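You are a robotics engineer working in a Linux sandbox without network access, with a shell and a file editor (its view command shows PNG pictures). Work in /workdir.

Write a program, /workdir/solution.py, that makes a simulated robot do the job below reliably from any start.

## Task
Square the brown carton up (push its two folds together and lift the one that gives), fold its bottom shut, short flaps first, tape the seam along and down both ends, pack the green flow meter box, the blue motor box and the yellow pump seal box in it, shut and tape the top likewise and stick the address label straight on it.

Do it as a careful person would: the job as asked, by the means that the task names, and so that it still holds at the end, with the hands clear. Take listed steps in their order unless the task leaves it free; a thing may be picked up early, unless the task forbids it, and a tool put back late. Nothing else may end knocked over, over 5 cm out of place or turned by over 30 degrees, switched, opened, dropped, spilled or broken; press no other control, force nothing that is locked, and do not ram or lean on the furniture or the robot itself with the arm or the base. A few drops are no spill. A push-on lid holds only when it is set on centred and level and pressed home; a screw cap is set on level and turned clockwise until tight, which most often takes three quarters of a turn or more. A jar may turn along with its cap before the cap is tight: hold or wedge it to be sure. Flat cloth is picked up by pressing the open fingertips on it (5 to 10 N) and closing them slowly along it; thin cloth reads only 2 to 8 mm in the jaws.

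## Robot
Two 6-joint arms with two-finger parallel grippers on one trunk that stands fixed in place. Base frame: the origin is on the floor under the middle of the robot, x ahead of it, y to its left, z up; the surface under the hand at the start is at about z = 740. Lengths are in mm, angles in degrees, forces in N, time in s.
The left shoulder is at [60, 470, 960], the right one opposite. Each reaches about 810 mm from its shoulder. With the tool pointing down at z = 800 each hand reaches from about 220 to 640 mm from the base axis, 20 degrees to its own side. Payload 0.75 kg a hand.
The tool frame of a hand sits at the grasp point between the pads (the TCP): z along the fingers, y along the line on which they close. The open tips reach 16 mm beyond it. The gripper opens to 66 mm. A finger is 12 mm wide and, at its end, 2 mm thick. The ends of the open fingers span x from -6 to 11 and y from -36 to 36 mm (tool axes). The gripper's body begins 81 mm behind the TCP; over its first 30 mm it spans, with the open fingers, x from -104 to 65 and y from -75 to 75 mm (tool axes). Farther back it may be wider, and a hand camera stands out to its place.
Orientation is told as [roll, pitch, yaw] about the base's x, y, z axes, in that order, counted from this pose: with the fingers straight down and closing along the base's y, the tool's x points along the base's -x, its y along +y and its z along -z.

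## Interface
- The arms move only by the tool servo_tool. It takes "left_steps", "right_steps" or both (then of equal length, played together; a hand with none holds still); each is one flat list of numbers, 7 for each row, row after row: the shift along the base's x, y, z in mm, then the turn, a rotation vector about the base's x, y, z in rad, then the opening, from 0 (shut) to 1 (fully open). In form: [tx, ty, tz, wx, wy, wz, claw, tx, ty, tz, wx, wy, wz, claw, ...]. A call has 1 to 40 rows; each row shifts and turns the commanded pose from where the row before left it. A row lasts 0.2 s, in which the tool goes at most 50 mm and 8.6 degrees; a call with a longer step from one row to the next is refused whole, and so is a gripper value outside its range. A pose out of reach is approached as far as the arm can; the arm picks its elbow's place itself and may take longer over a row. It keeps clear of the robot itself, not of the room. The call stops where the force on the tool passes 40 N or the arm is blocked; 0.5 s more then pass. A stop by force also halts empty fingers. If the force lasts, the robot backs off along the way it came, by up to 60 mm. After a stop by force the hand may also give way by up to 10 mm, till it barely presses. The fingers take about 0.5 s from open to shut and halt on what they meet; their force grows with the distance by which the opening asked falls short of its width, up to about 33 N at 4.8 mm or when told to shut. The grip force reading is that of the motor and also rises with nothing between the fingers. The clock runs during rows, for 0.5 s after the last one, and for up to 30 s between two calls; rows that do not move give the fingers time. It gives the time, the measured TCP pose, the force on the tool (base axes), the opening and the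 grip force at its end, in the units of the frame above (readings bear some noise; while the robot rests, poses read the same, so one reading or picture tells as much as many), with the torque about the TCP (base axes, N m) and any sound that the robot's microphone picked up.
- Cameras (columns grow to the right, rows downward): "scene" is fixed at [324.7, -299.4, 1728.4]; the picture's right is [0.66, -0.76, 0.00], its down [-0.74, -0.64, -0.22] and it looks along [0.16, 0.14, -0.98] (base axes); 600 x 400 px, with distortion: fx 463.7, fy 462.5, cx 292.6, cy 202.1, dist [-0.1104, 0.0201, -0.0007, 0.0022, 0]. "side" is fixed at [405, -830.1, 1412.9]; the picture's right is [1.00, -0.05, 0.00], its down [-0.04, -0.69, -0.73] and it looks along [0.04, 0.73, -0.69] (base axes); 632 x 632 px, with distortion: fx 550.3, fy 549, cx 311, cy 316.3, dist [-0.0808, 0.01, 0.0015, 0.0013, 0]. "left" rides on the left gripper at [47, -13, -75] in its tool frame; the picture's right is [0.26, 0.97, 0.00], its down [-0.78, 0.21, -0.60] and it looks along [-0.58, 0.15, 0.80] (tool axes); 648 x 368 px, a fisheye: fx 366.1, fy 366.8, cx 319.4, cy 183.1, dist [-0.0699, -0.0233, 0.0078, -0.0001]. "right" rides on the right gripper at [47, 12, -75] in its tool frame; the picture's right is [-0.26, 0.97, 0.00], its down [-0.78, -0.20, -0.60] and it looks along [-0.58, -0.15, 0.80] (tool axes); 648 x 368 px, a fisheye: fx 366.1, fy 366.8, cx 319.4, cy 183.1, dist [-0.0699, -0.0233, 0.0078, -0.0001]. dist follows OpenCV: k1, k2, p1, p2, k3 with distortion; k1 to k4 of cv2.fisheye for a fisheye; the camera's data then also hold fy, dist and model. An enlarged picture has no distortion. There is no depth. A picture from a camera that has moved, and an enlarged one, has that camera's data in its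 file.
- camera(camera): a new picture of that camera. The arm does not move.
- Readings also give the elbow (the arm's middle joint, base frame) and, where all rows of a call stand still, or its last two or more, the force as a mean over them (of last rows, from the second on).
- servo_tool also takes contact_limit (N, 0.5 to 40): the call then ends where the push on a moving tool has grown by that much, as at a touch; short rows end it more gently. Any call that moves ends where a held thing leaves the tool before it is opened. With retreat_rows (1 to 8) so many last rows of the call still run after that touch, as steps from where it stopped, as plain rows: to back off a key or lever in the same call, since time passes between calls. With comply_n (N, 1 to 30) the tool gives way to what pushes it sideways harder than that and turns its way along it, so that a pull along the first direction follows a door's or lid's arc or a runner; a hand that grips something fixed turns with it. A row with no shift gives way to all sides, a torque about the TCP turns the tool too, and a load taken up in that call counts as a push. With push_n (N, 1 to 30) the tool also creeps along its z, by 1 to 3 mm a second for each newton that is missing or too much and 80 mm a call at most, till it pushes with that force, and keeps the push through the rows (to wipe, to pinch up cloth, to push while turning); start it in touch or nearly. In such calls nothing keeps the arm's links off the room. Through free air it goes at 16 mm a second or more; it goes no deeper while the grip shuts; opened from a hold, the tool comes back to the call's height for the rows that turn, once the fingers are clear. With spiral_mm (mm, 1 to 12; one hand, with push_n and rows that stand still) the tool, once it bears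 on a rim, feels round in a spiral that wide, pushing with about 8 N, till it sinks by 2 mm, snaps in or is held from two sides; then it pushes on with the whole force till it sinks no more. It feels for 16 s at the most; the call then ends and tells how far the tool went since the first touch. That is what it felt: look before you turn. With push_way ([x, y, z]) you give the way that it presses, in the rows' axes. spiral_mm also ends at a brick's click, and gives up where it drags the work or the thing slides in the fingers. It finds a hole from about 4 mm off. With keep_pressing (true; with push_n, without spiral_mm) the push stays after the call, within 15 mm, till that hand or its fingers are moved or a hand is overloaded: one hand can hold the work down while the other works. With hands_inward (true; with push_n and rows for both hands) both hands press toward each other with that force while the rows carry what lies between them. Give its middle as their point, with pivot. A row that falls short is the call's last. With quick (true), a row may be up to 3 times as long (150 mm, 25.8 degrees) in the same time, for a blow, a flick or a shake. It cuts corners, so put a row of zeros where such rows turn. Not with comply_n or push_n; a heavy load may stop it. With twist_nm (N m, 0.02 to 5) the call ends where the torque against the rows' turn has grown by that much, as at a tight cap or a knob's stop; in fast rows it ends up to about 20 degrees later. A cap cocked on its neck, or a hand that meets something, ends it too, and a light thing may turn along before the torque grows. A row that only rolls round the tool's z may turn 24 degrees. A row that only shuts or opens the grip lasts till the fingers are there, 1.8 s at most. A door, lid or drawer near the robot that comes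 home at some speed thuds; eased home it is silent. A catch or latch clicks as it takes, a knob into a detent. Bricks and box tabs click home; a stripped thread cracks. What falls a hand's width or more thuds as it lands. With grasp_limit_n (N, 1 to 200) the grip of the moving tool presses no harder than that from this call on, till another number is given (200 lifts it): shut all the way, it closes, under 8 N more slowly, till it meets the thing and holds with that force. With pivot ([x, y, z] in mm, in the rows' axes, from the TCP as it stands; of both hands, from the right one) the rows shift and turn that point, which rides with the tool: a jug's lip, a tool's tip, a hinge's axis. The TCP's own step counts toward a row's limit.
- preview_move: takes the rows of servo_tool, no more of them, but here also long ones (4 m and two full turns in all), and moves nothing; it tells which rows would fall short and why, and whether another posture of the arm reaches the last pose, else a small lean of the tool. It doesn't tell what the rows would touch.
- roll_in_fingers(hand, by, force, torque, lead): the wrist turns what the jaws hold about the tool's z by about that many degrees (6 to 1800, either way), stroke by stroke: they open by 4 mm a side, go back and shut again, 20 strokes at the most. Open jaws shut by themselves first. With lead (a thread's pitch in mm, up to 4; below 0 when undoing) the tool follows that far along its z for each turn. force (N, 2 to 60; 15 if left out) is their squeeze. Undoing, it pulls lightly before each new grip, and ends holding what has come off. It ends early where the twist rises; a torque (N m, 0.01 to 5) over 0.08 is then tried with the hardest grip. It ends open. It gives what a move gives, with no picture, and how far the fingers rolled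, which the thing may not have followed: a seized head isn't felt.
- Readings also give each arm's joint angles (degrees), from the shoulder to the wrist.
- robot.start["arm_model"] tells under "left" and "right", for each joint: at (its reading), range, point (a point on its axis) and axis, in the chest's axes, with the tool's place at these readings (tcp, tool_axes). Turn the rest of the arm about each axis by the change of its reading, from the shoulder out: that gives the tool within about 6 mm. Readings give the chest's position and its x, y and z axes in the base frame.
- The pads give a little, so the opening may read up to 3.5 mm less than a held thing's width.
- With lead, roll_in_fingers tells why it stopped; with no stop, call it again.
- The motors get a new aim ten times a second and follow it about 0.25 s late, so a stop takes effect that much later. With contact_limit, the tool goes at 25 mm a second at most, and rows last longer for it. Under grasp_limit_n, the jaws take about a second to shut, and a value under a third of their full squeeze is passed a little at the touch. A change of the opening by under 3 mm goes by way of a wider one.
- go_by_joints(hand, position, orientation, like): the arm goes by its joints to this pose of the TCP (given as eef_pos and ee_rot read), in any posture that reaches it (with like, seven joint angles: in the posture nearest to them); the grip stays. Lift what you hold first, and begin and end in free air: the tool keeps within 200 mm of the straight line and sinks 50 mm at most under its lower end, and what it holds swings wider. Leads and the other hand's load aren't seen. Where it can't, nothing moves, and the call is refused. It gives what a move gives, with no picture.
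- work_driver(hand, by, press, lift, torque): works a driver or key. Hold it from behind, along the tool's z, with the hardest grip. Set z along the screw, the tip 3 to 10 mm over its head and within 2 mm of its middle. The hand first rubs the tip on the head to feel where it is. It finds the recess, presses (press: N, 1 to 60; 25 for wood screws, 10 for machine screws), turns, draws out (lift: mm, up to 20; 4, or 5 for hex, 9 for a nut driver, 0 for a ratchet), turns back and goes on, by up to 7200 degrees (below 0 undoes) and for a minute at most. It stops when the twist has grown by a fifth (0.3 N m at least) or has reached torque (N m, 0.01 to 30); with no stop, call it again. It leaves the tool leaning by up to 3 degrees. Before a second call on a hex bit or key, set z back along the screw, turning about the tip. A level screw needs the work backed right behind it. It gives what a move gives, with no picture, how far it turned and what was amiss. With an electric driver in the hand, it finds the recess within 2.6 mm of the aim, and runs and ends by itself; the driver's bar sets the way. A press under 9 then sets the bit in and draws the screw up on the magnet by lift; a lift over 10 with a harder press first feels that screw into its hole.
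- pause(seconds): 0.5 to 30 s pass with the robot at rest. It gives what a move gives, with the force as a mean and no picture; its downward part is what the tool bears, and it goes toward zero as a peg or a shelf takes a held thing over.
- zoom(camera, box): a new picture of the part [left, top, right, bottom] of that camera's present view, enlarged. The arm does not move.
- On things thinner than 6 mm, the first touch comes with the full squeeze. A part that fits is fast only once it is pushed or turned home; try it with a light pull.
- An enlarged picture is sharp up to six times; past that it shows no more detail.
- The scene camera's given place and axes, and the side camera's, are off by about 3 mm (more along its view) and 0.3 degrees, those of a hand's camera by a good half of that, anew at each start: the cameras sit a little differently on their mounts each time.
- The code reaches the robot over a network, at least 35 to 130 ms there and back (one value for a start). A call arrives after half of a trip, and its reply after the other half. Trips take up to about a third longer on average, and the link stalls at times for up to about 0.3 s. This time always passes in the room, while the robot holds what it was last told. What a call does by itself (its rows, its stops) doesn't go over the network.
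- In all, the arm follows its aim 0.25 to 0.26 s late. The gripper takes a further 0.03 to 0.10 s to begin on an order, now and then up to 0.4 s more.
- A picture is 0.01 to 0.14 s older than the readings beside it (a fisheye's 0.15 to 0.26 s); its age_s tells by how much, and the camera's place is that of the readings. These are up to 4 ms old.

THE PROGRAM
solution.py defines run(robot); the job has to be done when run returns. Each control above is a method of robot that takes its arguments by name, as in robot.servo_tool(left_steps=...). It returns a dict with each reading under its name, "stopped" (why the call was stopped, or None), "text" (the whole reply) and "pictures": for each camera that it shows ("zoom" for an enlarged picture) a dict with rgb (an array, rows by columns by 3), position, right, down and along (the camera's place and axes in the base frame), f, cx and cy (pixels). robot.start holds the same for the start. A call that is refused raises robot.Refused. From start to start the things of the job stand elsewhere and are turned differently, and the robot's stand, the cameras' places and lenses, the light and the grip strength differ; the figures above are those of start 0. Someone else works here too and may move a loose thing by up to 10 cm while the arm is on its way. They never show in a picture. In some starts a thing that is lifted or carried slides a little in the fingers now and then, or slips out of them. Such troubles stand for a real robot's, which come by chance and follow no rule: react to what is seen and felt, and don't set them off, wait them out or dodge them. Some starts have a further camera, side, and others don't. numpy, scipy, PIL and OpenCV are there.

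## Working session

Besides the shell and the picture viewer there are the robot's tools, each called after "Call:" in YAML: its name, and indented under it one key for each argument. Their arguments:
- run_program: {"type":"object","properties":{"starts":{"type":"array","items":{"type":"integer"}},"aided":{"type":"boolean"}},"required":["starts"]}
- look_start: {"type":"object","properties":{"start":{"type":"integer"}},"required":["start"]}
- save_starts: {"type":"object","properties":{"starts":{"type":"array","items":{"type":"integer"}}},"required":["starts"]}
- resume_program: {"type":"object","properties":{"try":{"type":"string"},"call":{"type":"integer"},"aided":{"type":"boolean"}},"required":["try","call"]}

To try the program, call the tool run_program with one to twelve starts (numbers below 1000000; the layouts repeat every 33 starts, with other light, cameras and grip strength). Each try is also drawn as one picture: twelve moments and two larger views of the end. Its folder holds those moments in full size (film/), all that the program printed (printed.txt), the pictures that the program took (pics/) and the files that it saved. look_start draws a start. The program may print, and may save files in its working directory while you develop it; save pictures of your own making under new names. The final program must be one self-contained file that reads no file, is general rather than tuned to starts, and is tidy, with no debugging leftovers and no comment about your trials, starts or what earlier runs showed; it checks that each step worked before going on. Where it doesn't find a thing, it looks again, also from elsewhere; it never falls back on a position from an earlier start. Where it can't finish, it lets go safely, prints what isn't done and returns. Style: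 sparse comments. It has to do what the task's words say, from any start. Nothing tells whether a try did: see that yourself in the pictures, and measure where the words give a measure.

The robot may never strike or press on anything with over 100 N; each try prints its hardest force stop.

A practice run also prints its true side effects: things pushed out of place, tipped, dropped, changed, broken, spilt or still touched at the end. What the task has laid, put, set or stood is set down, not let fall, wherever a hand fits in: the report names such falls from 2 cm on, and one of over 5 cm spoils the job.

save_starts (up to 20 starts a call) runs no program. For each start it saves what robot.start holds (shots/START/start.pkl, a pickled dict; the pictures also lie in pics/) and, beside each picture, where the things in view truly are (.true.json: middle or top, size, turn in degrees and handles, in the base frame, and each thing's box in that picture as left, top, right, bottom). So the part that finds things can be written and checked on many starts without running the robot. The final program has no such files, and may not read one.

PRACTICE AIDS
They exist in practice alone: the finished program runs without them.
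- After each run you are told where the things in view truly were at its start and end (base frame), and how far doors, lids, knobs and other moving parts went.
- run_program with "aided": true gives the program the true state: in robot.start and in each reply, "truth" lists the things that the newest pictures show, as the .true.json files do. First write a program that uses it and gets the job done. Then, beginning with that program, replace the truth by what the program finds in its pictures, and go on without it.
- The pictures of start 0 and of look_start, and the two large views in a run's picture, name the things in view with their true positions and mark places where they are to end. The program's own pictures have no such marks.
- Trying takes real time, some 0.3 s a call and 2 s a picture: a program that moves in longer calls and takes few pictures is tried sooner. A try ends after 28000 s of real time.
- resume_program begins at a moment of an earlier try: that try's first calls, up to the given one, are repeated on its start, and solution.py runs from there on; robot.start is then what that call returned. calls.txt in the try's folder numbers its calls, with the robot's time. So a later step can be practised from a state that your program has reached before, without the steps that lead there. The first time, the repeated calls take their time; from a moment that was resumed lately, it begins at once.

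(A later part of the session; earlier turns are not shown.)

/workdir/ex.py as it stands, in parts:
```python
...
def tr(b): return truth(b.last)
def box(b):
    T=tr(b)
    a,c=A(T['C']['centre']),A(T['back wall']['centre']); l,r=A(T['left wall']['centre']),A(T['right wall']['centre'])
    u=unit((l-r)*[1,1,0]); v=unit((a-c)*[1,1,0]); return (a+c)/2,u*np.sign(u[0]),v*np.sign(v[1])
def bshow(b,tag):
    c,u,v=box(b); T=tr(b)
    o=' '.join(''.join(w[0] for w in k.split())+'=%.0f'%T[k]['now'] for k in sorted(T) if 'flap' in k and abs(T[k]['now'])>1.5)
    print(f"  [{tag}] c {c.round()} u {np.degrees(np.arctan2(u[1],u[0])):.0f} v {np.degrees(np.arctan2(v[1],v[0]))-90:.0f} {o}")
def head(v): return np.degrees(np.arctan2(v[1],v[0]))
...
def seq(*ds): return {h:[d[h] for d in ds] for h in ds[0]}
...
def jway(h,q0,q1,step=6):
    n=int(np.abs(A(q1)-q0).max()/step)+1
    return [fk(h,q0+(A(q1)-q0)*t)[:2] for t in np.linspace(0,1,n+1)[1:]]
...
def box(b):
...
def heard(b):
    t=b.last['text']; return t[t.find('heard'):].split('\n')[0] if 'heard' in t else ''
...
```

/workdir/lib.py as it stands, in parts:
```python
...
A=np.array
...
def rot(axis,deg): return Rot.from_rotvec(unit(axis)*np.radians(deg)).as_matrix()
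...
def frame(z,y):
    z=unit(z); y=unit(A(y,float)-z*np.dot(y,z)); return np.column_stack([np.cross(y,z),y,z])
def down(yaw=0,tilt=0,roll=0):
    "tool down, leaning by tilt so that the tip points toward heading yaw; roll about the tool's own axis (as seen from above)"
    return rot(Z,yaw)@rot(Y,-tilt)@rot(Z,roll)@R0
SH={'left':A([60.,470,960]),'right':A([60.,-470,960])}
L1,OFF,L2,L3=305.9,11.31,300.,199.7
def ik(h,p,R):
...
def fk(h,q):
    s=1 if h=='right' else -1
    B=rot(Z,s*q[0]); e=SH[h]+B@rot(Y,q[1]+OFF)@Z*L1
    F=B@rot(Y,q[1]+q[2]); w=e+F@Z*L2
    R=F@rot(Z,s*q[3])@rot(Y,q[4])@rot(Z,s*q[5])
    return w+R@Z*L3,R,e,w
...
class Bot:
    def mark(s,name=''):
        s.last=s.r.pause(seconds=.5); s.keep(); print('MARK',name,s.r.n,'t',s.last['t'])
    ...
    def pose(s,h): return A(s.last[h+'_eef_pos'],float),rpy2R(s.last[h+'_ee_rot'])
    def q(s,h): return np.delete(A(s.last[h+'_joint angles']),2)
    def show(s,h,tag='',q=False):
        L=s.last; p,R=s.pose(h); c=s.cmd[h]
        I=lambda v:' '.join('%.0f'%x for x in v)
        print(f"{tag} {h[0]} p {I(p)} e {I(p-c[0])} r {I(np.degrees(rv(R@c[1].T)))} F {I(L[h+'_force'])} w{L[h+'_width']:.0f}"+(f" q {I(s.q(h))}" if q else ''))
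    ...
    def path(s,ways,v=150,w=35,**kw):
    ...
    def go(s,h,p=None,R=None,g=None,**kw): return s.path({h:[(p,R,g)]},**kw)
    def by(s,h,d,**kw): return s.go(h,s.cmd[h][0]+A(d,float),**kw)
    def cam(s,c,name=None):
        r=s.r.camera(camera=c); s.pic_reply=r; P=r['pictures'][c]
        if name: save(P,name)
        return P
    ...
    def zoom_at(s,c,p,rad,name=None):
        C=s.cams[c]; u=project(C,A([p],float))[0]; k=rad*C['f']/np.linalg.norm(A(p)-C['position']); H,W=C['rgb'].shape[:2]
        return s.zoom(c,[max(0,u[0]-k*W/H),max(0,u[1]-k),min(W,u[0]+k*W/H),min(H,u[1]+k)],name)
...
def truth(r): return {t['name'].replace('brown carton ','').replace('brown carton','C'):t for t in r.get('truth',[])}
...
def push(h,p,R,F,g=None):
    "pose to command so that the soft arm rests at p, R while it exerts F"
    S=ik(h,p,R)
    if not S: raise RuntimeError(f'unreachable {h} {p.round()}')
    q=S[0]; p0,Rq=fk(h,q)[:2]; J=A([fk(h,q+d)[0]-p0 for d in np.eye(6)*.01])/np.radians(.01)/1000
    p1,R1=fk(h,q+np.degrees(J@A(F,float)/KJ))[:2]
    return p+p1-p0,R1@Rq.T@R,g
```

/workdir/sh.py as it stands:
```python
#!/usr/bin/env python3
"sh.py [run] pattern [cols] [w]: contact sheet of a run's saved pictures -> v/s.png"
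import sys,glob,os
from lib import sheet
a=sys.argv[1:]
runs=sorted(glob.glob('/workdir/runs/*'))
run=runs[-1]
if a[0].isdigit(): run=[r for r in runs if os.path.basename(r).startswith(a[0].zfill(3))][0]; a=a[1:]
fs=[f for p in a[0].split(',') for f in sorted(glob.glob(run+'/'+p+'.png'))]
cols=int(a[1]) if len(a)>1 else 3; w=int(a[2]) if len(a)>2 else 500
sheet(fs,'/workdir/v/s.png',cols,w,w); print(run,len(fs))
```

```bash
cd /workdir
cat >> ex.py <<'E'
def flipway(c,u,phi,F,zg,gap=0,tilt=25):
    v=np.cross(Z,u); Q=rot(v,25-phi); R=Q@frame(v,u); R=rot(Q@u,-tilt*np.cos(np.radians(phi)))@R
    L=down(head(-v)+30,50); m=c+Z*zg
    return {'left':push('left',m+v*(83.5+4+gap)-16*L[:,2],L,-v*F,0.),'right':push('right',m-v*(83.5+2+gap)-16*R[:,2],R,v*F,1.)}
def splay(c,u,th,Fh,Fv,up=0,inn=0):
    out={}
    for h,s,hd,tl in (('left',1,42,42),('right',-1,-10,22)):
        v=np.cross(Z,u)*s; a=np.radians(th); R=down(head(-v)+hd,tl+th*.2)
        pt=c+v*(80-inn+81.5*np.sin(a))+Z*(50.5+81.5*np.cos(a)+up)
        tip=pt+R[:,2]*20-v*13
        out[h]=push(h,tip-16*R[:,2],R,v*Fh-Z*Fv,0.)
    return out
E
cat > solution.py <<'E'
import sys; sys.path.insert(0,'/workdir')
from ex import *
def run(robot):
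    b=Bot(robot); b.cam('scene'); b.last=b.r.pause(seconds=.5); h='right'
    def pic(n): b.zoom_at('side',[400,-120,850],260,n)
    def errs(): print('       e',*[(b.pose(h)[0]-b.cmd[h][0]).round() for h in SH])
    c,u,v=box(b); zg=-14
    def T():
        t=tr(b); print('   ',*[t[k]['centre'] for k in('C','back wall','left wall','right wall') if k in t])
    w=flipway(c,u,0,0,zg+40,70)
    b.by(h,[0,0,100]); b.path({h:jway(h,b.q(h),ik(h,w[h][0]+Z*70-v*20,w[h][1])[0],10)},w=42)
    b.path(seq(w,flipway(c,u,0,0,zg,25)))
    off={k:np.zeros(3) for k in SH}
    def step(phi,up,F=15,gap=0,**kw):
        w=flipway(c,u,phi,F,zg+up,gap); d=flipway(c,u,phi,0,zg+up,gap)
        ok=b.path({k:[(w[k][0]+off[k],*w[k][1:])] for k in SH},v=70,w=35,**kw)
        e={k:d[k][0]-b.pose(k)[0] for k in SH}; m=(e['left']+e['right'])@v/2
        for k in SH: off[k]=off[k]+.8*(e[k]-v*(e[k]@v-m))
        print(phi,up,*[e[k].round() for k in SH],end=''); T()
    step(0,0,0,15); step(0,0,0,8); step(0,0); off['left']=off['left']+Z*20
    for phi,up in ((0,25),(10,55),(45,72),(90,75),(135,65),(170,30)):
        step(phi,up)
    off['left']=off['left']-Z*15
    for up in (-10,-35,-48): step(186,up)
    pic('c')
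    step(186,-48,0); b.path(seq(flipway(c,u,186,0,zg-30,40)),v=80); b.cam('scene'); b.mark('free'); T()
    c,u,v=box(b); bshow(b,'up')
    b.path({k:[(b.cmd[k][0]+Z*170,None,0.)] for k in SH})
    w=splay(c,u,0,0,0,50,10); b.path({h:jway(h,b.q(h),ik(h,w[h][0]+Z*30-v*30,w[h][1])[0],10)},w=42)
    b.path(seq(w,splay(c,u,0,0,0,0,12))); errs()
    for x in ((0,1,0),(12,4,2),(28,4,3),(44,3,3)):
        b.path(seq(splay(c,u,*x)),v=60); bshow(b,x); errs()
    pic('d')
    b.path(seq(splay(c,u,22,0,0,0,10),splay(c,u,15,0,0,60,10)),v=100); bshow(b,'rest'); b.mark('splayed')
E
./py dry.py 336.8 391 -131 871 -29 | tail -2
```

```text
mark splayed t 377 [ 50.  36.  49.  23.  56. -33.] [ 41.  -8. 103.   5.  60. -12.]
dry ok
```

Call:
resume_program:
  try: "053_start5"
  call: 190
  aided: true

```text
start 5: the program ran to its end; ended at 383 s after 32 calls; force stops 0; side effects: none; picture: runs/056_start5/film.png
truly, at the start (base frame, mm): brown carton middle [380.0, -180.0, 742.0], turned -90.0 degrees; green flow meter box middle [337.0, 102.0, 759.0], turned -162.0 degrees; brown carton inside top [335.0, -180.0, 823.0], turned -90.0 degrees; blue motor box middle [365.0, 189.0, 760.0], turned -115.0 degrees; yellow pump seal box middle [535.0, -29.0, 754.0], turned -147.0 degrees; address label middle [468.0, 110.0, 815.0], turned -90.0 degrees; brown carton back wall middle [380.0, -340.0, 751.0], turned to 178.0 degrees (shut 90.0, open 0.0); brown carton back top flap middle [471.0, -340.0, 751.0], turned to 0.0 degrees (shut 90.0, open 0.0); brown carton back bottom flap middle [289.0, -340.0, 751.0], turned to 0.0 degrees (shut 90.0, open 0.0); label feeder middle [501.0, 110.0, 777.0], turned -90.0 degrees; brown carton left wall middle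 [380.0, -155.0, 748.0], turned to 2.0 degrees (shut 90.0, open 0.0); brown carton front top flap middle [471.0, -180.0, 742.0], turned to 0.0 degrees (shut 90.0, open 0.0); brown carton left top flap middle [467.0, -155.0, 748.0], turned to 0.0 degrees (shut 90.0, open 0.0); brown carton front bottom flap middle [289.0, -180.0, 742.0], turned to 0.0 degrees (shut 90.0, open 0.0); brown carton left bottom flap middle [293.0, -155.0, 748.0], turned to 0.0 degrees (shut 90.0, open 0.0); red tape gun middle [399.0, -616.0, 769.0], turned 10.0 degrees
truly, at the end (base frame, mm): brown carton middle [447.0, -77.0, 792.0], turned -31.0 degrees; green flow meter box middle [337.0, 102.0, 759.0], turned -162.0 degrees; brown carton inside top [405.0, -147.0, 748.0], turned -31.0 degrees; blue motor box middle [365.0, 189.0, 760.0], turned -115.0 degrees; yellow pump seal box middle [573.0, 4.0, 754.0], turned -154.0 degrees; address label middle [468.0, 110.0, 815.0], turned -90.0 degrees; brown carton front top flap middle [457.0, -60.0, 879.0], turned to -28.9 degrees (shut 90.0, open 0.0); brown carton back top flap middle [358.0, -232.0, 881.0], turned to -21.7 degrees (shut 90.0, open 0.0); brown carton right top flap middle [498.0, -203.0, 880.0], turned to -0.0 degrees (shut 90.0, open 0.0); brown carton left top flap middle [315.0, -93.0, 880.0], turned to 1.0 degrees (shut 90.0, open 0.0); brown carton back wall middle [365.0, -219.0, 792.0], turned to 91.3 degrees (shut 90.0, open 0.0); brown carton right wall middle [498.0, -203.0, 792.0], turned to 88.7 degrees (shut 90.0, open 0.0); brown carton left wall middle [314.0, -93.0, 792.0], turned to 88.7 degrees (shut 90.0, open 0.0); brown carton front bottom flap middle [426.0, -112.0, 742.0], turned to 90.2 degrees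 (shut 90.0, open 0.0); brown carton back bottom flap middle [386.0, -184.0, 742.0], turned to 90.0 degrees (shut 90.0, open 0.0); brown carton right bottom flap middle [462.0, -182.0, 746.0], turned to 89.9 degrees (shut 90.0, open 0.0)
truly, parts that move: brown carton back wall turns from 90 (shut) to 0 (open) degrees: 178 at the start, 91.3 to 178 on the way, 91.3 at the end; brown carton back top flap turns from 90 (shut) to 0 (open) degrees: 0 at the start, -48 to 2.5 on the way, -21.7 at the end; brown carton back bottom flap turns from 90 (shut) to 0 (open) degrees: 0 at the start, 0 to 90.1 on the way, 90 at the end; brown carton left wall turns from 90 (shut) to 0 (open) degrees: 2 at the start, 2 to 88.7 on the way, 88.7 at the end; brown carton front top flap turns from 90 (shut) to 0 (open) degrees: 0 at the start, -60.2 to 1.2 on the way, -28.9 at the end; brown carton left top flap turns from 90 (shut) to 0 (open) degrees: 0 at the start, 0 to 1 on the way, 1 at the end; brown carton front bottom flap turns from 90 (shut) to 0 (open) degrees: 0 at the start, 0 to 90.3 on the way, 90.2 at the end; brown carton left bottom flap turns from 90 (shut) to 0 (open) degrees: 0 at the start, 0 to 90 on the way, 89.9 at the end
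state mismatch 1.399999999999828
0 0 [ 0. -3. 12.] [ 4.  3. -1.]    [429.0, -59.0, 871.0] [347.0, -201.0, 871.0] [294.0, -79.0, 871.0]
0 0 [-2. -3.  6.] [ 2.  3. -1.]    [429.0, -59.0, 871.0] [347.0, -201.0, 871.0] [294.0, -79.0, 871.0]
0 0 [ 2. -3.  3.] [-0.  1. -5.]    [428.0, -58.0, 871.0] [348.0, -200.0, 875.0] [294.0, -79.0, 873.0]
0 25 [ 1. -3.  4.] [-1.  1.  4.]    [426.0, -58.0, 871.0] [349.0, -200.0, 892.0] [293.0, -80.0, 882.0]
10 55 [-2. -1.  5.] [-7.  2. -4.]    [431.0, -62.0, 897.0] [352.0, -202.0, 928.0] [297.0, -85.0, 896.0]
45 72 [ -5.   3. -14.] [ 4. -2.  3.]    [429.0, -61.0, 930.0] [341.0, -199.0, 926.0] [321.0, -90.0, 852.0]
90 75 [  1.   5. -10.] [ 7. -1.  4.]    [425.0, -64.0, 922.0] [344.0, -207.0, 917.0] [385.0, -135.0, 813.0]
135 65 [ 7.  1. -3.] [-9.  6.  1.]    [421.0, -63.0, 898.0] [372.0, -219.0, 909.0] [465.0, -170.0, 826.0]
170 30 [ -4.  -2. -13.] [-3. -2. -2.]    [448.0, -69.0, 870.0] [373.0, -214.0, 881.0] [502.0, -193.0, 856.0]
186 -10 [ 2. -2. 17.] [ -2.  -4. -11.]    [441.0, -72.0, 810.0] [375.0, -215.0, 854.0] [505.0, -188.0, 843.0]
186 -35 [ 1. -0.  2.] [ 6. -2.  3.]    [445.0, -73.0, 802.0] [367.0, -216.0, 813.0] [499.0, -197.0, 819.0]
186 -48 [-0.  1. -2.] [ 8. -2.  2.]    [447.0, -73.0, 800.0] [366.0, -216.0, 801.0] [498.0, -199.0, 809.0]
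186 -48 [-2.  1.  1.] [2. 2. 5.]    [449.0, -75.0, 792.0] [369.0, -218.0, 793.0] [317.0, -92.0, 792.0] [501.0, -200.0, 792.0]
MARK free 212 t 368.6
    [449.0, -75.0, 792.0] [369.0, -218.0, 793.0] [317.0, -92.0, 792.0]
  [up] c [ 409. -146.  792.] u -31 v -29 bbf=90 fbf=90 lbf=90 rbf=90
       e [ 4. -2. -5.] [ 0. -4.  4.]
  [(0, 1, 0)] c [ 409. -146.  792.] u -31 v -29 bbf=90 btf=-5 fbf=90 ftf=-7 rbf=90
       e [ -5. -10.  -6.] [-0.  1. -2.]
  [(12, 4, 2)] c [ 408. -148.  792.] u -31 v -30 bbf=90 btf=-19 fbf=90 ftf=-33 rbf=90
       e [ -8. -12.  -9.] [-1.  4.  2.]
  [(28, 4, 3)] c [ 406. -148.  792.] u -31 v -30 bbf=90 btf=-34 fbf=90 ftf=-55 rbf=90
       e [ -9. -11. -18.] [-1.  4.  3.]
  [(44, 3, 3)] c [ 406. -148.  792.] u -31 v -30 bbf=90 btf=-48 fbf=90 ftf=-60 rbf=90
       e [-14. -18.  -8.] [1. 6. 7.]
  [rest] c [ 406. -148.  792.] u -31 v -30 bbf=90 btf=-22 fbf=90 ftf=-29 rbf=90
MARK splayed 222 t 382.8
```

```bash
cd /workdir
cat > solution.py <<'E'
import sys; sys.path.insert(0,'/workdir')
from ex import *
def run(robot):
    b=Bot(robot); b.cam('scene'); b.last=b.r.pause(seconds=.5); h='right'
    def pic(n): b.zoom_at('side',[400,-120,850],200,n)
    c,u,v=box(b); c[2]=747
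    def reach(h,p,R,g=None,n=2,**k):
        b.go(h,p,R,g,**k)
        for i in range(n):
            e=p-b.pose(h)[0]
            if np.linalg.norm(e)<2: break
            b.by(h,e,v=60)
        return b.cmd[h][0]-p
    def pick(h,p,top,yaw,pitch,off=0):
        R=down(yaw,pitch); p=A([*p,top+16*np.cos(np.radians(pitch))-17])-rot(Z,yaw)@X*off
        b.go(h,p*[1,1,0]+Z*1000-R[:,2]*[40,40,0],R,1.,v=200,w=42); o=reach(h,p+Z*35,R); b.go(h,p+o,v=60); b.show(h,'at'); print(p)
        b.go(h,g=0.); b.show(h,'grip'); b.go(h,p*[1,1,0]+Z*1000-R[:,2]*[40,40,0],v=120)
    def put(H,du,s,face,pitch,w):
        R=rot(u,16*s)@down(head(u*face),pitch); p=c+u*du+v*s*27+Z*(H+6)
        b.go(h,p*[1,1,0]+Z*1000,R,v=200,w=42); o=reach(h,p+Z*110,R); b.go(h,p+o+Z*25,v=70); bshow(b,'in'); b.show(h)
        b.by(h,[0,0,-40],v=25,contact_limit=4); b.show(h,'down'); print(p); bshow(b,'down')
        return R,p
    def out(w):
        b.go(h,g=(w+10)/66); b.by(h,Z*40,v=60); b.by(h,Z*170); b.cam('scene'); b.last=b.r.pause(seconds=.5); bshow(b,'out')
        for k,t in tr(b).items():
            if 'box' in k: d=A(t['centre'])-c; print('   ',k[:5],(A([u,v,Z])@d).round(),t['yaw'],t['tilt'])
    b.go('left',[300,300,1020],down(-30,10))
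    pick(h,(337,102),778,18,22); put(38,0,1,1,22,48); pic('a'); out(48); b.mark('g')
    pick(h,(573,4),768,26,34,10); put(28,35,-1,1,28,52); pic('b'); out(52); b.mark('y')
    k='left'; pick(k,(365,189),780,-25,10); R=down(-28,10); p=A([300,110,780.])
    b.go(k,p+Z*100,R); o=reach(k,p+Z*25,R); b.by(k,[0,0,-40],v=25,contact_limit=4); b.show(k,'set'); b.go(k,g=1.); b.by(k,Z*60,v=100); b.go(k,[300,300,1020],down(-30,10))
    b.cam('scene'); t=truth(b.pic_reply).get('blue motor box',{'centre':[300,110,760]}); print(t)
    pick(h,t['centre'][:2],780,62,20); put(40,-30,-1,1,5,50); pic('c'); out(50); b.zoom_at('scene',c,200,'d'); b.mark('b')
E
./py dry.py 382.8 406 -148 792 -31 | tail -2
```

```text
Traceback (most recent call last):
  File "/workdir/dry.py", line 31, in <module>
    runpy.run_path('/workdir/solution.py')['run'](Fake()); print('dry ok')
    ~~~~~~~~~~~~~~~~~~~~~~~~~~~~~~~~~~~~~~~~~~~~~^^^^^^^^
  File "/workdir/solution.py", line 28, in run
    pick(h,(337,102),778,18,22); put(38,0,1,1,22,48); pic('a'); out(48); b.mark('g')
    ~~~~^^^^^^^^^^^^^^^^^^^^^^^
  File "/workdir/solution.py", line 16, in pick
    b.go(h,p*[1,1,0]+Z*1000-R[:,2]*[40,40,0],R,1.,v=200,w=42); o=reach(h,p+Z*35,R); b.go(h,p+o,v=60); b.show(h,'at'); print(p)
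    ~~~~^^^^^^^^^^^^^^^^^^^^^^^^^^^^^^^^^^^^^^^^^^^^^^^^^^^^^
  File "/workdir/lib.py", line 122, in go
    def go(s,h,p=None,R=None,g=None,**kw): return s.path({h:[(p,R,g)]},**kw)
                                                  ~~~~~~^^^^^^^^^^^^^^^^^^^^
  File "/workdir/lib.py", line 89, in path
    raise RuntimeError(f'unreachable {h} {[w[0].round() for w in W[h]]} {None if t is None else (t.min(0).round(),t.max(0).round())}')
RuntimeError: unreachable right [array([ 323.,   97., 1000.])] None
```

```bash
cd /workdir; cat >> ex.py <<'E'
def lean(h,p,R,far=592):
    p=A(p,float); d=(p-SH[h])*[1,1,0]; k=np.cross(d,Z)
    for a in range(0,70,2):
        Q=rot(k,a)@R
        if np.linalg.norm(p-L3*Q[:,2]-SH[h])<far: break
    return p,Q
E
sed -i 's/b.go(h,p\*\[1,1,0\]+Z\*1000-R\[:,2\]\*\[40,40,0\],R,1.,v=200,w=42)/b.go(h,*lean(h,p*[1,1,0]+Z*985,R),1.,v=200,w=42)/; s/b.go(h,p\*\[1,1,0\]+Z\*1000-R\[:,2\]\*\[40,40,0\],v=120)/b.path({h:[lean(h,p+Z*60,R),lean(h,p*[1,1,0]+Z*985,R)]},v=120)/; s/b.go(h,p\*\[1,1,0\]+Z\*1000,R,v=200/b.go(h,p*[1,1,0]+Z*985,R,v=200/' solution.py; ./py dry.py 382.8 406 -148 792 -31 | tail -2
```

```text
mark b t 466 [ 36. -18. 117.  -1.  71.   6.] [ 49.  27.  67.  -8. 101.  79.]
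dry ok
```

Call:
resume_program:
  try: "056_start5"
  call: 222
  aided: true

```text
start 5: the program ran to its end; ended at 488 s after 78 calls; force stops 0; side effects: none; picture: runs/057_start5/film.png
truly, at the start (base frame, mm): brown carton middle [380.0, -180.0, 742.0], turned -90.0 degrees; green flow meter box middle [337.0, 102.0, 759.0], turned -162.0 degrees; brown carton inside top [335.0, -180.0, 823.0], turned -90.0 degrees; blue motor box middle [365.0, 189.0, 760.0], turned -115.0 degrees; yellow pump seal box middle [535.0, -29.0, 754.0], turned -147.0 degrees; address label middle [468.0, 110.0, 815.0], turned -90.0 degrees; brown carton back wall middle [380.0, -340.0, 751.0], turned to 178.0 degrees (shut 90.0, open 0.0); brown carton back top flap middle [471.0, -340.0, 751.0], turned to 0.0 degrees (shut 90.0, open 0.0); brown carton back bottom flap middle [289.0, -340.0, 751.0], turned to 0.0 degrees (shut 90.0, open 0.0); label feeder middle [501.0, 110.0, 777.0], turned -90.0 degrees; brown carton left wall middle [380.0, -155.0, 748.0], turned to 2.0 degrees (shut 90.0, open 0.0); brown carton front top flap middle [471.0, -180.0, 742.0], turned to 0.0 degrees (shut 90.0, open 0.0); brown carton left top flap middle [467.0, -155.0, 748.0], turned to 0.0 degrees (shut 90.0, open 0.0); brown carton front bottom flap middle [289.0, -180.0, 742.0], turned to 0.0 degrees (shut 90.0, open 0.0); brown carton left bottom flap middle [293.0, -155.0, 748.0], turned to 0.0 degrees (shut 90.0, open 0.0); red tape gun middle [399.0, -616.0, 769.0], turned 10.0 degrees
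truly, at the end (base frame, mm): brown carton middle [424.0, -105.0, 792.0], turned -35.0 degrees; green flow meter box middle [400.0, -151.0, 766.0], turned 144.0 degrees; brown carton inside top [377.0, -172.0, 748.0], turned -35.0 degrees; blue motor box middle [338.0, -194.0, 772.0], turned 159.0 degrees; yellow pump seal box middle [409.0, -232.0, 773.0], turned 157.0 degrees; address label middle [468.0, 110.0, 815.0], turned -90.0 degrees; brown carton left top flap middle [292.0, -112.0, 880.0], turned to 1.0 degrees (shut 90.0, open 0.0); brown carton back top flap middle [325.0, -253.0, 881.0], turned to -21.6 degrees (shut 90.0, open 0.0); brown carton right top flap middle [466.0, -234.0, 880.0], turned to -0.0 degrees (shut 90.0, open 0.0); brown carton front top flap middle [444.0, -76.0, 864.0], turned to -59.4 degrees (shut 90.0, open 0.0); brown carton left wall middle [291.0, -112.0, 792.0], turned to 88.7 degrees (shut 90.0, open 0.0); brown carton back wall middle [333.0, -241.0, 792.0], turned to 91.3 degrees (shut 90.0, open 0.0); brown carton right wall middle [466.0, -234.0, 792.0], turned to 88.7 degrees (shut 90.0, open 0.0); brown carton left bottom flap middle [325.0, -134.0, 746.0], turned to 89.8 degrees (shut 90.0, open 0.0); brown carton front bottom flap middle [401.0, -138.0, 742.0], turned to 90.1 degrees (shut 90.0, open 0.0); brown carton back bottom flap middle [357.0, -208.0, 742.0], turned to 90.0 degrees (shut 90.0, open 0.0)
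truly, parts that move: brown carton back wall turns from 90 (shut) to 0 (open) degrees: 178 at the start, 91.3 to 178 on the way, 91.3 at the end; brown carton back top flap turns from 90 (shut) to 0 (open) degrees: 0 at the start, -48 to 1.8 on the way, -21.6 at the end; brown carton back bottom flap turns from 90 (shut) to 0 (open) degrees: 0 at the start, 0 to 90.1 on the way, 90 at the end; brown carton left wall turns from 90 (shut) to 0 (open) degrees: 2 at the start, 2 to 88.7 on the way, 88.7 at the end; brown carton front top flap turns from 90 (shut) to 0 (open) degrees: 0 at the start, -109.4 to 1.2 on the way, -59.4 at the end; brown carton left top flap turns from 90 (shut) to 0 (open) degrees: 0 at the start, 0 to 1 on the way, 1 at the end; brown carton front bottom flap turns from 90 (shut) to 0 (open) degrees: 0 at the start, 0 to 90.3 on the way, 90.1 at the end; brown carton left bottom flap turns from 90 (shut) to 0 (open) degrees: 0 at the start, 0 to 90 on the way, 89.8 at the end
state mismatch 1.1999999999999602
at r p 338 104 781 e -4 -2 -2 r -1 1 0 F 1 4 3 w66
[337.   102.   775.83]
grip r p 338 104 780 e -4 -2 -3 r -1 1 0 F -7 -19 5 w47
  [in] c [ 406. -148.  792.] u -31 v -30 bbf=90 fbf=90 ftf=-29 lbf=90 rbf=90
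 r p 421 -125 818 e -0 -4 1 r -1 1 -0 F 1 1 3 w47
down r p 422 -124 792 e 1 -3 0 r -1 1 0 F -1 0 -1 w47
[ 419.5  -124.62  791.  ]
  [down] c [ 406. -148.  792.] u -31 v -30 bbf=90 fbf=90 ftf=-29 lbf=90 rbf=90
  [out] c [ 406. -148.  792.] u -31 v -30 bbf=90 btf=-22 fbf=90 ftf=-29 lbf=90 rbf=90
    green [ 5. 29. 19.] 148.0 0
    blue  [-209.  271.   13.] -115.0 0
    yello [ 65. 215.   7.] -154.0 0
MARK g 244 t 413.8
at r p 563 0 764 e -2 3 7 r -0 0 1 F -2 -2 6 w66
[564.01  -0.38 764.26]
grip r p 563 0 763 e -2 3 7 r -0 1 1 F -6 -6 7 w50
  [in] c [ 378. -173.  792.] u -35 v -34 bbf=90 btf=-22 fbf=90 ftf=-60 lbf=90 rbf=90
 r p 426 -193 817 e 4 -0 18 r 0 -1 0 F -1 1 14 w50
down r p 427 -193 817 e 5 -0 0 r -0 -1 0 F -0 0 1 w50
[ 422.5  -189.41  781.  ]
  [down] c [ 378. -173.  792.] u -35 v -34 bbf=90 btf=-22 fbf=90 ftf=-60 lbf=90 rbf=90
  [out] c [ 378. -173.  792.] u -35 v -34 bbf=90 btf=-22 fbf=90 ftf=-59 rbf=90
    green [-4. -6. 19.] 144.0 0
    blue  [-209.  271.   13.] -115.0 0
    yello [ 46. -71.  26.] 157.0 90
MARK y 263 t 439.1
at l p 366 187 788 e 4 -2 -4 r -1 1 -0 F 2 -1 4 w66
[365.   189.   778.76]
grip l p 366 188 788 e 4 -1 -5 r -1 1 -0 F -1 2 5 w49
set l p 299 113 798 e 3 3 0 r 1 2 -0 F 1 -3 -4 w49
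{'name': 'blue motor box', 'centre': [294.0, 111.0, 760.0], 'size': [50.0, 50.0, 40.0], 'yaw': -118.0, 'tilt': 0, 'foot_top_z': [740.0, 780.0]}
at r p 293 112 786 e 7 -1 -4 r 0 1 -0 F 1 2 3 w66
[294.   111.   778.04]
grip r p 293 112 785 e 7 0 -5 r 1 1 -0 F 4 10 5 w48
  [in] c [ 378. -173.  792.] u -35 v -34 bbf=90 btf=-22 fbf=90 ftf=-59 lbf=90 rbf=90
 r p 366 -155 841 e 7 2 14 r -0 -1 -0 F -0 1 21 w48
down r p 363 -154 840 e 5 3 0 r -0 -1 -0 F -2 -2 1 w48
[ 366.78 -155.93  793.  ]
  [down] c [ 378. -173.  792.] u -35 v -34 bbf=90 btf=-22 fbf=90 ftf=-59 lbf=90 rbf=90
  [out] c [ 378. -173.  792.] u -35 v -34 bbf=90 btf=-22 fbf=90 ftf=-59 lbf=90
    green [-4. -6. 19.] 144.0 0
    blue  [-35. -74.  25.] 159.0 91
    yello [ 46. -71.  26.] 157.0 90
MARK b 300 t 487.9
```

```bash
cd /workdir
cat > solution.py <<'E'
import sys; sys.path.insert(0,'/workdir')
from ex import *
def run(robot):
    b=Bot(robot); b.cam('scene'); b.last=b.r.pause(seconds=.5); h='left'
    b.go(h,[300,300,1020],down(-30,10))
    b.zoom_at('side',[460,110,800],90,'a'); b.zoom_at('scene',[460,110,800],90,'b')
    b.go(h,[430,230,880],down(-90,20,180-180),1.); b.cam(h,'c')
    b.go(h,[440,260,830],down(-90,35),1.); b.cam(h,'d')
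    b.mark('x')
E
./py dry.py 336.8 406 -148 792 -31 | tail -2
```

```text
mark x t 343 [  14.   25.  110.   49.   47. -111.] [-30.   7. 117.   0.  59. 140.]
dry ok
```

Call:
resume_program:
  try: "053_start5"
  call: 190
  aided: false

```text
start 5: the program ran to its end; ended at 347 s after 10 calls; force stops 0; side effects: none; picture: runs/058_start5/film.png
truly, at the start (base frame, mm): brown carton middle [380.0, -180.0, 742.0], turned -90.0 degrees; green flow meter box middle [337.0, 102.0, 759.0], turned -162.0 degrees; brown carton inside top [335.0, -180.0, 823.0], turned -90.0 degrees; blue motor box middle [365.0, 189.0, 760.0], turned -115.0 degrees; yellow pump seal box middle [535.0, -29.0, 754.0], turned -147.0 degrees; address label middle [468.0, 110.0, 815.0], turned -90.0 degrees; brown carton back wall middle [380.0, -340.0, 751.0], turned to 178.0 degrees (shut 90.0, open 0.0); brown carton back top flap middle [471.0, -340.0, 751.0], turned to 0.0 degrees (shut 90.0, open 0.0); brown carton back bottom flap middle [289.0, -340.0, 751.0], turned to 0.0 degrees (shut 90.0, open 0.0); label feeder middle [501.0, 110.0, 777.0], turned -90.0 degrees; brown carton left wall middle [380.0, -155.0, 748.0], turned to 2.0 degrees (shut 90.0, open 0.0); brown carton front top flap middle [471.0, -180.0, 742.0], turned to 0.0 degrees (shut 90.0, open 0.0); brown carton left top flap middle [467.0, -155.0, 748.0], turned to 0.0 degrees (shut 90.0, open 0.0); brown carton front bottom flap middle [289.0, -180.0, 742.0], turned to 0.0 degrees (shut 90.0, open 0.0); brown carton left bottom flap middle [293.0, -155.0, 748.0], turned to 0.0 degrees (shut 90.0, open 0.0); red tape gun middle [399.0, -616.0, 769.0], turned 10.0 degrees
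truly, at the end (base frame, mm): brown carton middle [429.0, -59.0, 871.0], turned 151.0 degrees; green flow meter box middle [337.0, 102.0, 759.0], turned -162.0 degrees; brown carton inside top [390.0, -130.0, 916.0], turned 151.0 degrees; blue motor box middle [365.0, 189.0, 760.0], turned -115.0 degrees; yellow pump seal box middle [573.0, 4.0, 754.0], turned -154.0 degrees; address label middle [468.0, 110.0, 815.0], turned -90.0 degrees; red tape gun middle [399.0, -615.0, 769.0], turned 10.0 degrees; label feeder middle [501.0, 110.0, 777.0], turned -90.0 degrees; brown carton front top flap middle [429.0, -59.0, 780.0], turned to -0.2 degrees (shut 90.0, open 0.0); brown carton front bottom flap middle [409.0, -94.0, 922.0], turned to 90.3 degrees (shut 90.0, open 0.0); brown carton right top flap middle [294.0, -79.0, 784.0], turned to -0.0 degrees (shut 90.0, open 0.0); brown carton right wall middle [294.0, -79.0, 871.0], turned to 88.7 degrees (shut 90.0, open 0.0); brown carton right bottom flap middle [330.0, -99.0, 918.0], turned to 90.0 degrees (shut 90.0, open 0.0); masking tape middle [860.0, 260.0, 752.0], turned -90.0 degrees; brown carton left bottom flap middle [447.0, -161.0, 918.0], turned to 90.0 degrees (shut 90.0, open 0.0); brown carton back wall middle [347.0, -201.0, 871.0], turned to 91.3 degrees (shut 90.0, open 0.0)
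truly, parts that move: brown carton back wall turns from 90 (shut) to 0 (open) degrees: 178 at the start, 91.3 to 178 on the way, 91.3 at the end; brown carton back top flap turns from 90 (shut) to 0 (open) degrees: 0 at the start, 0 to 1.8 on the way, 1.8 at the end; brown carton back bottom flap turns from 90 (shut) to 0 (open) degrees: 0 at the start, 0 to 90.1 on the way, 90.1 at the end; brown carton left wall turns from 90 (shut) to 0 (open) degrees: 2 at the start, 2 to 88.7 on the way, 88.7 at the end; brown carton front top flap turns from 90 (shut) to 0 (open) degrees: 0 at the start, -0.2 to 0 on the way, -0.2 at the end; brown carton left top flap turns from 90 (shut) to 0 (open) degrees: 0 at the start, 0 to 1 on the way, 1 at the end; brown carton front bottom flap turns from 90 (shut) to 0 (open) degrees: 0 at the start, 0 to 90.3 on the way, 90.3 at the end; brown carton left bottom flap turns from 90 (shut) to 0 (open) degrees: 0 at the start, 0 to 90 on the way, 90 at the end
state mismatch 1.399999999999828
MARK x 200 t 346.5
```

```bash
cd /workdir; python3 sh.py 'a,b,c,d' 2 600
```

```text
/workdir/runs/058_start5 4
```

View /workdir/v/s.png

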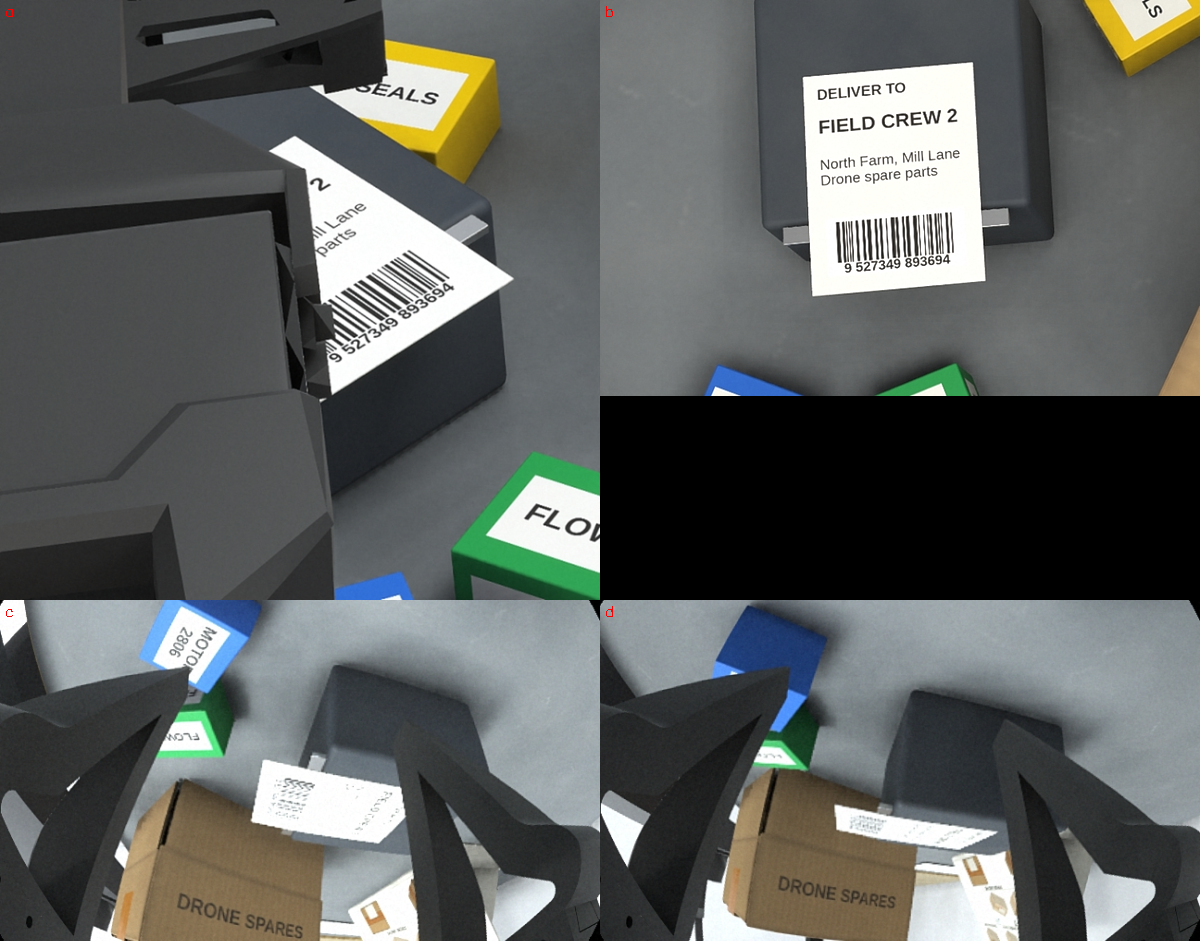

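```bash
cd /workdir; cat >> ex.py <<'E'
def reach(b,h,p,R,g=None,n=2,**k):
    b.go(h,p,R,g,**k)
    for i in range(n):
        e=p-b.pose(h)[0]
        if np.linalg.norm(e)<2: break
        b.by(h,e,v=60)
    return b.cmd[h][0]-p
def flat(tip,hd,tilt,s=1):
    d=rot(Z,hd)@rot(Y,tilt)@X; R=frame(d,Z*s); return A(tip,float)-16*d,R
E
cat > solution.py <<'E'
import sys; sys.path.insert(0,'/workdir')
from ex import *
def run(robot):
    b=Bot(robot); b.cam('scene'); b.last=b.r.pause(seconds=.5); h='left'
    def lab(): t=tr(b).get('address label'); print('  L',t and (t['centre'],t['yaw'],t['tilt']),'w',b.last['left_width'],heard(b))
    c,u,v=box(b); S=int(os.environ.get('S',1))
    b.zoom_at('scene',[750,-260,850],220,'leaf')
    b.go(h,[380,200,930],down(-45,30)); p,R=flat([430,110,815],0,22,S)
    b.go(h,p+[-30,0,80],R,.45); o=reach(b,h,p+[-30,0,4],R); b.show(h,q=True); b.cam(h,'a')
    b.go(h,p+o,v=40); b.show(h); b.go(h,g=0.); lab(); b.zoom_at('scene',[440,110,815],120,'b')
    b.mark('pinch')
    for d in ([-20,0,6],[-30,0,10],[-30,0,10],[0,0,60]): b.by(h,d,v=40); lab()
    b.zoom_at('scene',b.pose(h)[0],120,'c'); b.cam(h,'d')
    b.mark('drawn')
    p,R=flat(c-u*38+v*38+Z*54,head(u),30,S)
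    b.by(h,Z*120); o=reach(b,h,p+Z*70,R); lab(); b.show(h,q=True); b.zoom_at('side',p,150,'e')
    for z in (35,20,8): b.go(h,p+o+Z*z,v=40); lab()
    b.zoom_at('side',p,150,'f'); b.zoom_at('scene',c+Z*54,150,'g')
    b.mark('laid')
E
S=1 ./py dry.py 336.8 390 -130 871 -29 | tail -3;  S=-1 ./py dry.py 336.8 390 -130 871 -29 | tail -3
```

```text
  L None w 30 
mark laid t 358 [ 72.  33.  84. -75.  37.   6.] [-30.   7. 117.   0.  59. 140.]
dry okTraceback (most recent call last):
  File "/workdir/dry.py", line 31, in <module>
    runpy.run_path('/workdir/solution.py')['run'](Fake()); print('dry ok')
    ~~~~~~~~~~~~~~~~~~~~~~~~~~~~~~~~~~~~~~~~~~~~~^^^^^^^^
  File "/workdir/solution.py", line 9, in run
    b.go(h,p+[-30,0,80],R,.45); o=reach(b,h,p+[-30,0,4],R); b.show(h,q=True); b.cam(h,'a')
    ~~~~^^^^^^^^^^^^^^^^^^^^^^
  File "/workdir/lib.py", line 122, in go
    def go(s,h,p=None,R=None,g=None,**kw): return s.path({h:[(p,R,g)]},**kw)
                                                  ~~~~~~^^^^^^^^^^^^^^^^^^^^
  File "/workdir/lib.py", line 89, in path
    raise RuntimeError(f'unreachable {h} {[w[0].round() for w in W[h]]} {None if t is None else (t.min(0).round(),t.max(0).round())}')
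RuntimeError: unreachable left [array([385., 110., 901.])] (array([  39.,    0.,  112., -124.,    5.,  -11.]), array([ 69.,  27., 132.,   8.,  60., 225.]))
```

Call:
resume_program:
  try: "053_start5"
  call: 190
  aided: true

```text
start 5: the program ran to its end; ended at 369 s after 31 calls; force stops 0; side effects: none; picture: runs/059_start5/film.png
truly, at the start (base frame, mm): brown carton middle [380.0, -180.0, 742.0], turned -90.0 degrees; green flow meter box middle [337.0, 102.0, 759.0], turned -162.0 degrees; brown carton inside top [335.0, -180.0, 823.0], turned -90.0 degrees; blue motor box middle [365.0, 189.0, 760.0], turned -115.0 degrees; yellow pump seal box middle [535.0, -29.0, 754.0], turned -147.0 degrees; address label middle [468.0, 110.0, 815.0], turned -90.0 degrees; brown carton back wall middle [380.0, -340.0, 751.0], turned to 178.0 degrees (shut 90.0, open 0.0); brown carton back top flap middle [471.0, -340.0, 751.0], turned to 0.0 degrees (shut 90.0, open 0.0); brown carton back bottom flap middle [289.0, -340.0, 751.0], turned to 0.0 degrees (shut 90.0, open 0.0); label feeder middle [501.0, 110.0, 777.0], turned -90.0 degrees; brown carton left wall middle [380.0, -155.0, 748.0], turned to 2.0 degrees (shut 90.0, open 0.0); brown carton front top flap middle [471.0, -180.0, 742.0], turned to 0.0 degrees (shut 90.0, open 0.0); brown carton left top flap middle [467.0, -155.0, 748.0], turned to 0.0 degrees (shut 90.0, open 0.0); brown carton front bottom flap middle [289.0, -180.0, 742.0], turned to 0.0 degrees (shut 90.0, open 0.0); brown carton left bottom flap middle [293.0, -155.0, 748.0], turned to 0.0 degrees (shut 90.0, open 0.0); red tape gun middle [399.0, -616.0, 769.0], turned 10.0 degrees
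truly, at the end (base frame, mm): brown carton middle [429.0, -59.0, 871.0], turned 151.0 degrees; green flow meter box middle [337.0, 102.0, 759.0], turned -162.0 degrees; brown carton inside top [390.0, -130.0, 916.0], turned 151.0 degrees; blue motor box middle [365.0, 189.0, 760.0], turned -115.0 degrees; yellow pump seal box middle [573.0, 4.0, 754.0], turned -154.0 degrees; address label middle [482.0, 108.0, 815.0], turned -88.0 degrees; brown carton right bottom flap middle [330.0, -99.0, 918.0], turned to 90.0 degrees (shut 90.0, open 0.0); brown carton front bottom flap middle [409.0, -94.0, 922.0], turned to 90.3 degrees (shut 90.0, open 0.0); brown carton back bottom flap middle [367.0, -165.0, 922.0], turned to 90.1 degrees (shut 90.0, open 0.0); brown carton right wall middle [294.0, -79.0, 871.0], turned to 88.7 degrees (shut 90.0, open 0.0); brown carton left bottom flap middle [447.0, -161.0, 918.0], turned to 90.0 degrees (shut 90.0, open 0.0); red tape gun middle [399.0, -615.0, 769.0], turned 10.0 degrees; brown carton back wall middle [347.0, -201.0, 871.0], turned to 91.3 degrees (shut 90.0, open 0.0); brown carton left wall middle [482.0, -181.0, 871.0], turned to 88.7 degrees (shut 90.0, open 0.0); brown carton right top flap middle [294.0, -79.0, 784.0], turned to -0.0 degrees (shut 90.0, open 0.0); brown carton front top flap middle [429.0, -59.0, 780.0], turned to -0.2 degrees (shut 90.0, open 0.0)
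truly, parts that move: brown carton back wall turns from 90 (shut) to 0 (open) degrees: 178 at the start, 91.3 to 178 on the way, 91.3 at the end; brown carton back top flap turns from 90 (shut) to 0 (open) degrees: 0 at the start, 0 to 1.8 on the way, 1.8 at the end; brown carton back bottom flap turns from 90 (shut) to 0 (open) degrees: 0 at the start, 0 to 90.1 on the way, 90.1 at the end; brown carton left wall turns from 90 (shut) to 0 (open) degrees: 2 at the start, 2 to 88.7 on the way, 88.7 at the end; brown carton front top flap turns from 90 (shut) to 0 (open) degrees: 0 at the start, -0.2 to 0 on the way, -0.2 at the end; brown carton left top flap turns from 90 (shut) to 0 (open) degrees: 0 at the start, 0 to 1 on the way, 1 at the end; brown carton front bottom flap turns from 90 (shut) to 0 (open) degrees: 0 at the start, 0 to 90.3 on the way, 90.3 at the end; brown carton left bottom flap turns from 90 (shut) to 0 (open) degrees: 0 at the start, 0 to 90 on the way, 90 at the end
state mismatch 1.399999999999828
 l p 384 111 819 e 2 7 -18 r 2 2 1 F 1 1 -7 w30 q 69 39 110 -94 59 53
 l p 412 107 826 e -0 2 -7 r 1 2 1 F -5 6 4 w30
  L ([482.0, 108.0, 815.0], -88.0, 0) w 0.0 
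MARK pinch 203 t 350.0
  L ([482.0, 108.0, 815.0], -88.0, 0) w 0.0 
  L ([482.0, 108.0, 815.0], -88.0, 0) w 0.0 
  L ([482.0, 108.0, 815.0], -88.0, 0) w 0.0 
  L ([482.0, 108.0, 815.0], -88.0, 0) w 0.0 
MARK drawn 210 t 357.8
  L ([482.0, 108.0, 815.0], -88.0, 0) w 0.0 
 l p 363 -72 998 e 1 -2 -30 r 3 2 0 F 0 -1 -6 w0 q 72 30 76 -58 43 -15
  L ([482.0, 108.0, 815.0], -88.0, 0) w 0.0 
  L ([482.0, 108.0, 815.0], -88.0, 0) w 0.0 
  L ([482.0, 108.0, 815.0], -88.0, 0) w 0.0 
MARK laid 221 t 368.6
```

```bash
cd /workdir
cat > solution.py <<'E'
import sys; sys.path.insert(0,'/workdir')
from ex import *
def run(robot):
    b=Bot(robot); out=[]; rng=np.random.default_rng(1)
    b.path({'left':[([300,300,1080],down(-20,10))],'right':[([300,-330,1080],down(20,10))]})
    def ok(h,q):
        p,R,e,w=fk(h,q); s=1 if h=='left' else -1
        return p[2]>960 and w[2]>960 and 260<p[0]<600 and s*p[1]>130 and s*w[1]>170 and w[0]>230 and 20<q[4]<105 and 35<q[2]<140 and p[2]<1150
    cur={h:ik(h,*b.cmd[h])[0] for h in SH}
    for i in range(45):
        new={}
        for h in SH:
            for k in range(100000):
                d=rng.choice([-1,1],6)*rng.uniform(5,[15,18,22,25,20,30]); q=cur[h]+d
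                if ok(h,q) and abs(q[3])<110 and abs(q[5])<150: break
            new[h]=q
        n=5
        b.path({h:[fk(h,cur[h]+(new[h]-cur[h])*t)[:2] for t in np.linspace(0,1,n+1)[1:]] for h in SH},v=[200,60][i%2],w=42)
        r={h:b.q(h) for h in SH}
        if i%3==0: b.last=b.r.pause(seconds=1.5)
        for h in SH: out.append((h,i,cur[h],new[h],r[h],b.q(h),b.pose(h),b.last[h+'_force']))
        cur=new
    pickle.dump(out,open('fr.pkl','wb'))
E

```

```text
(no output)
```

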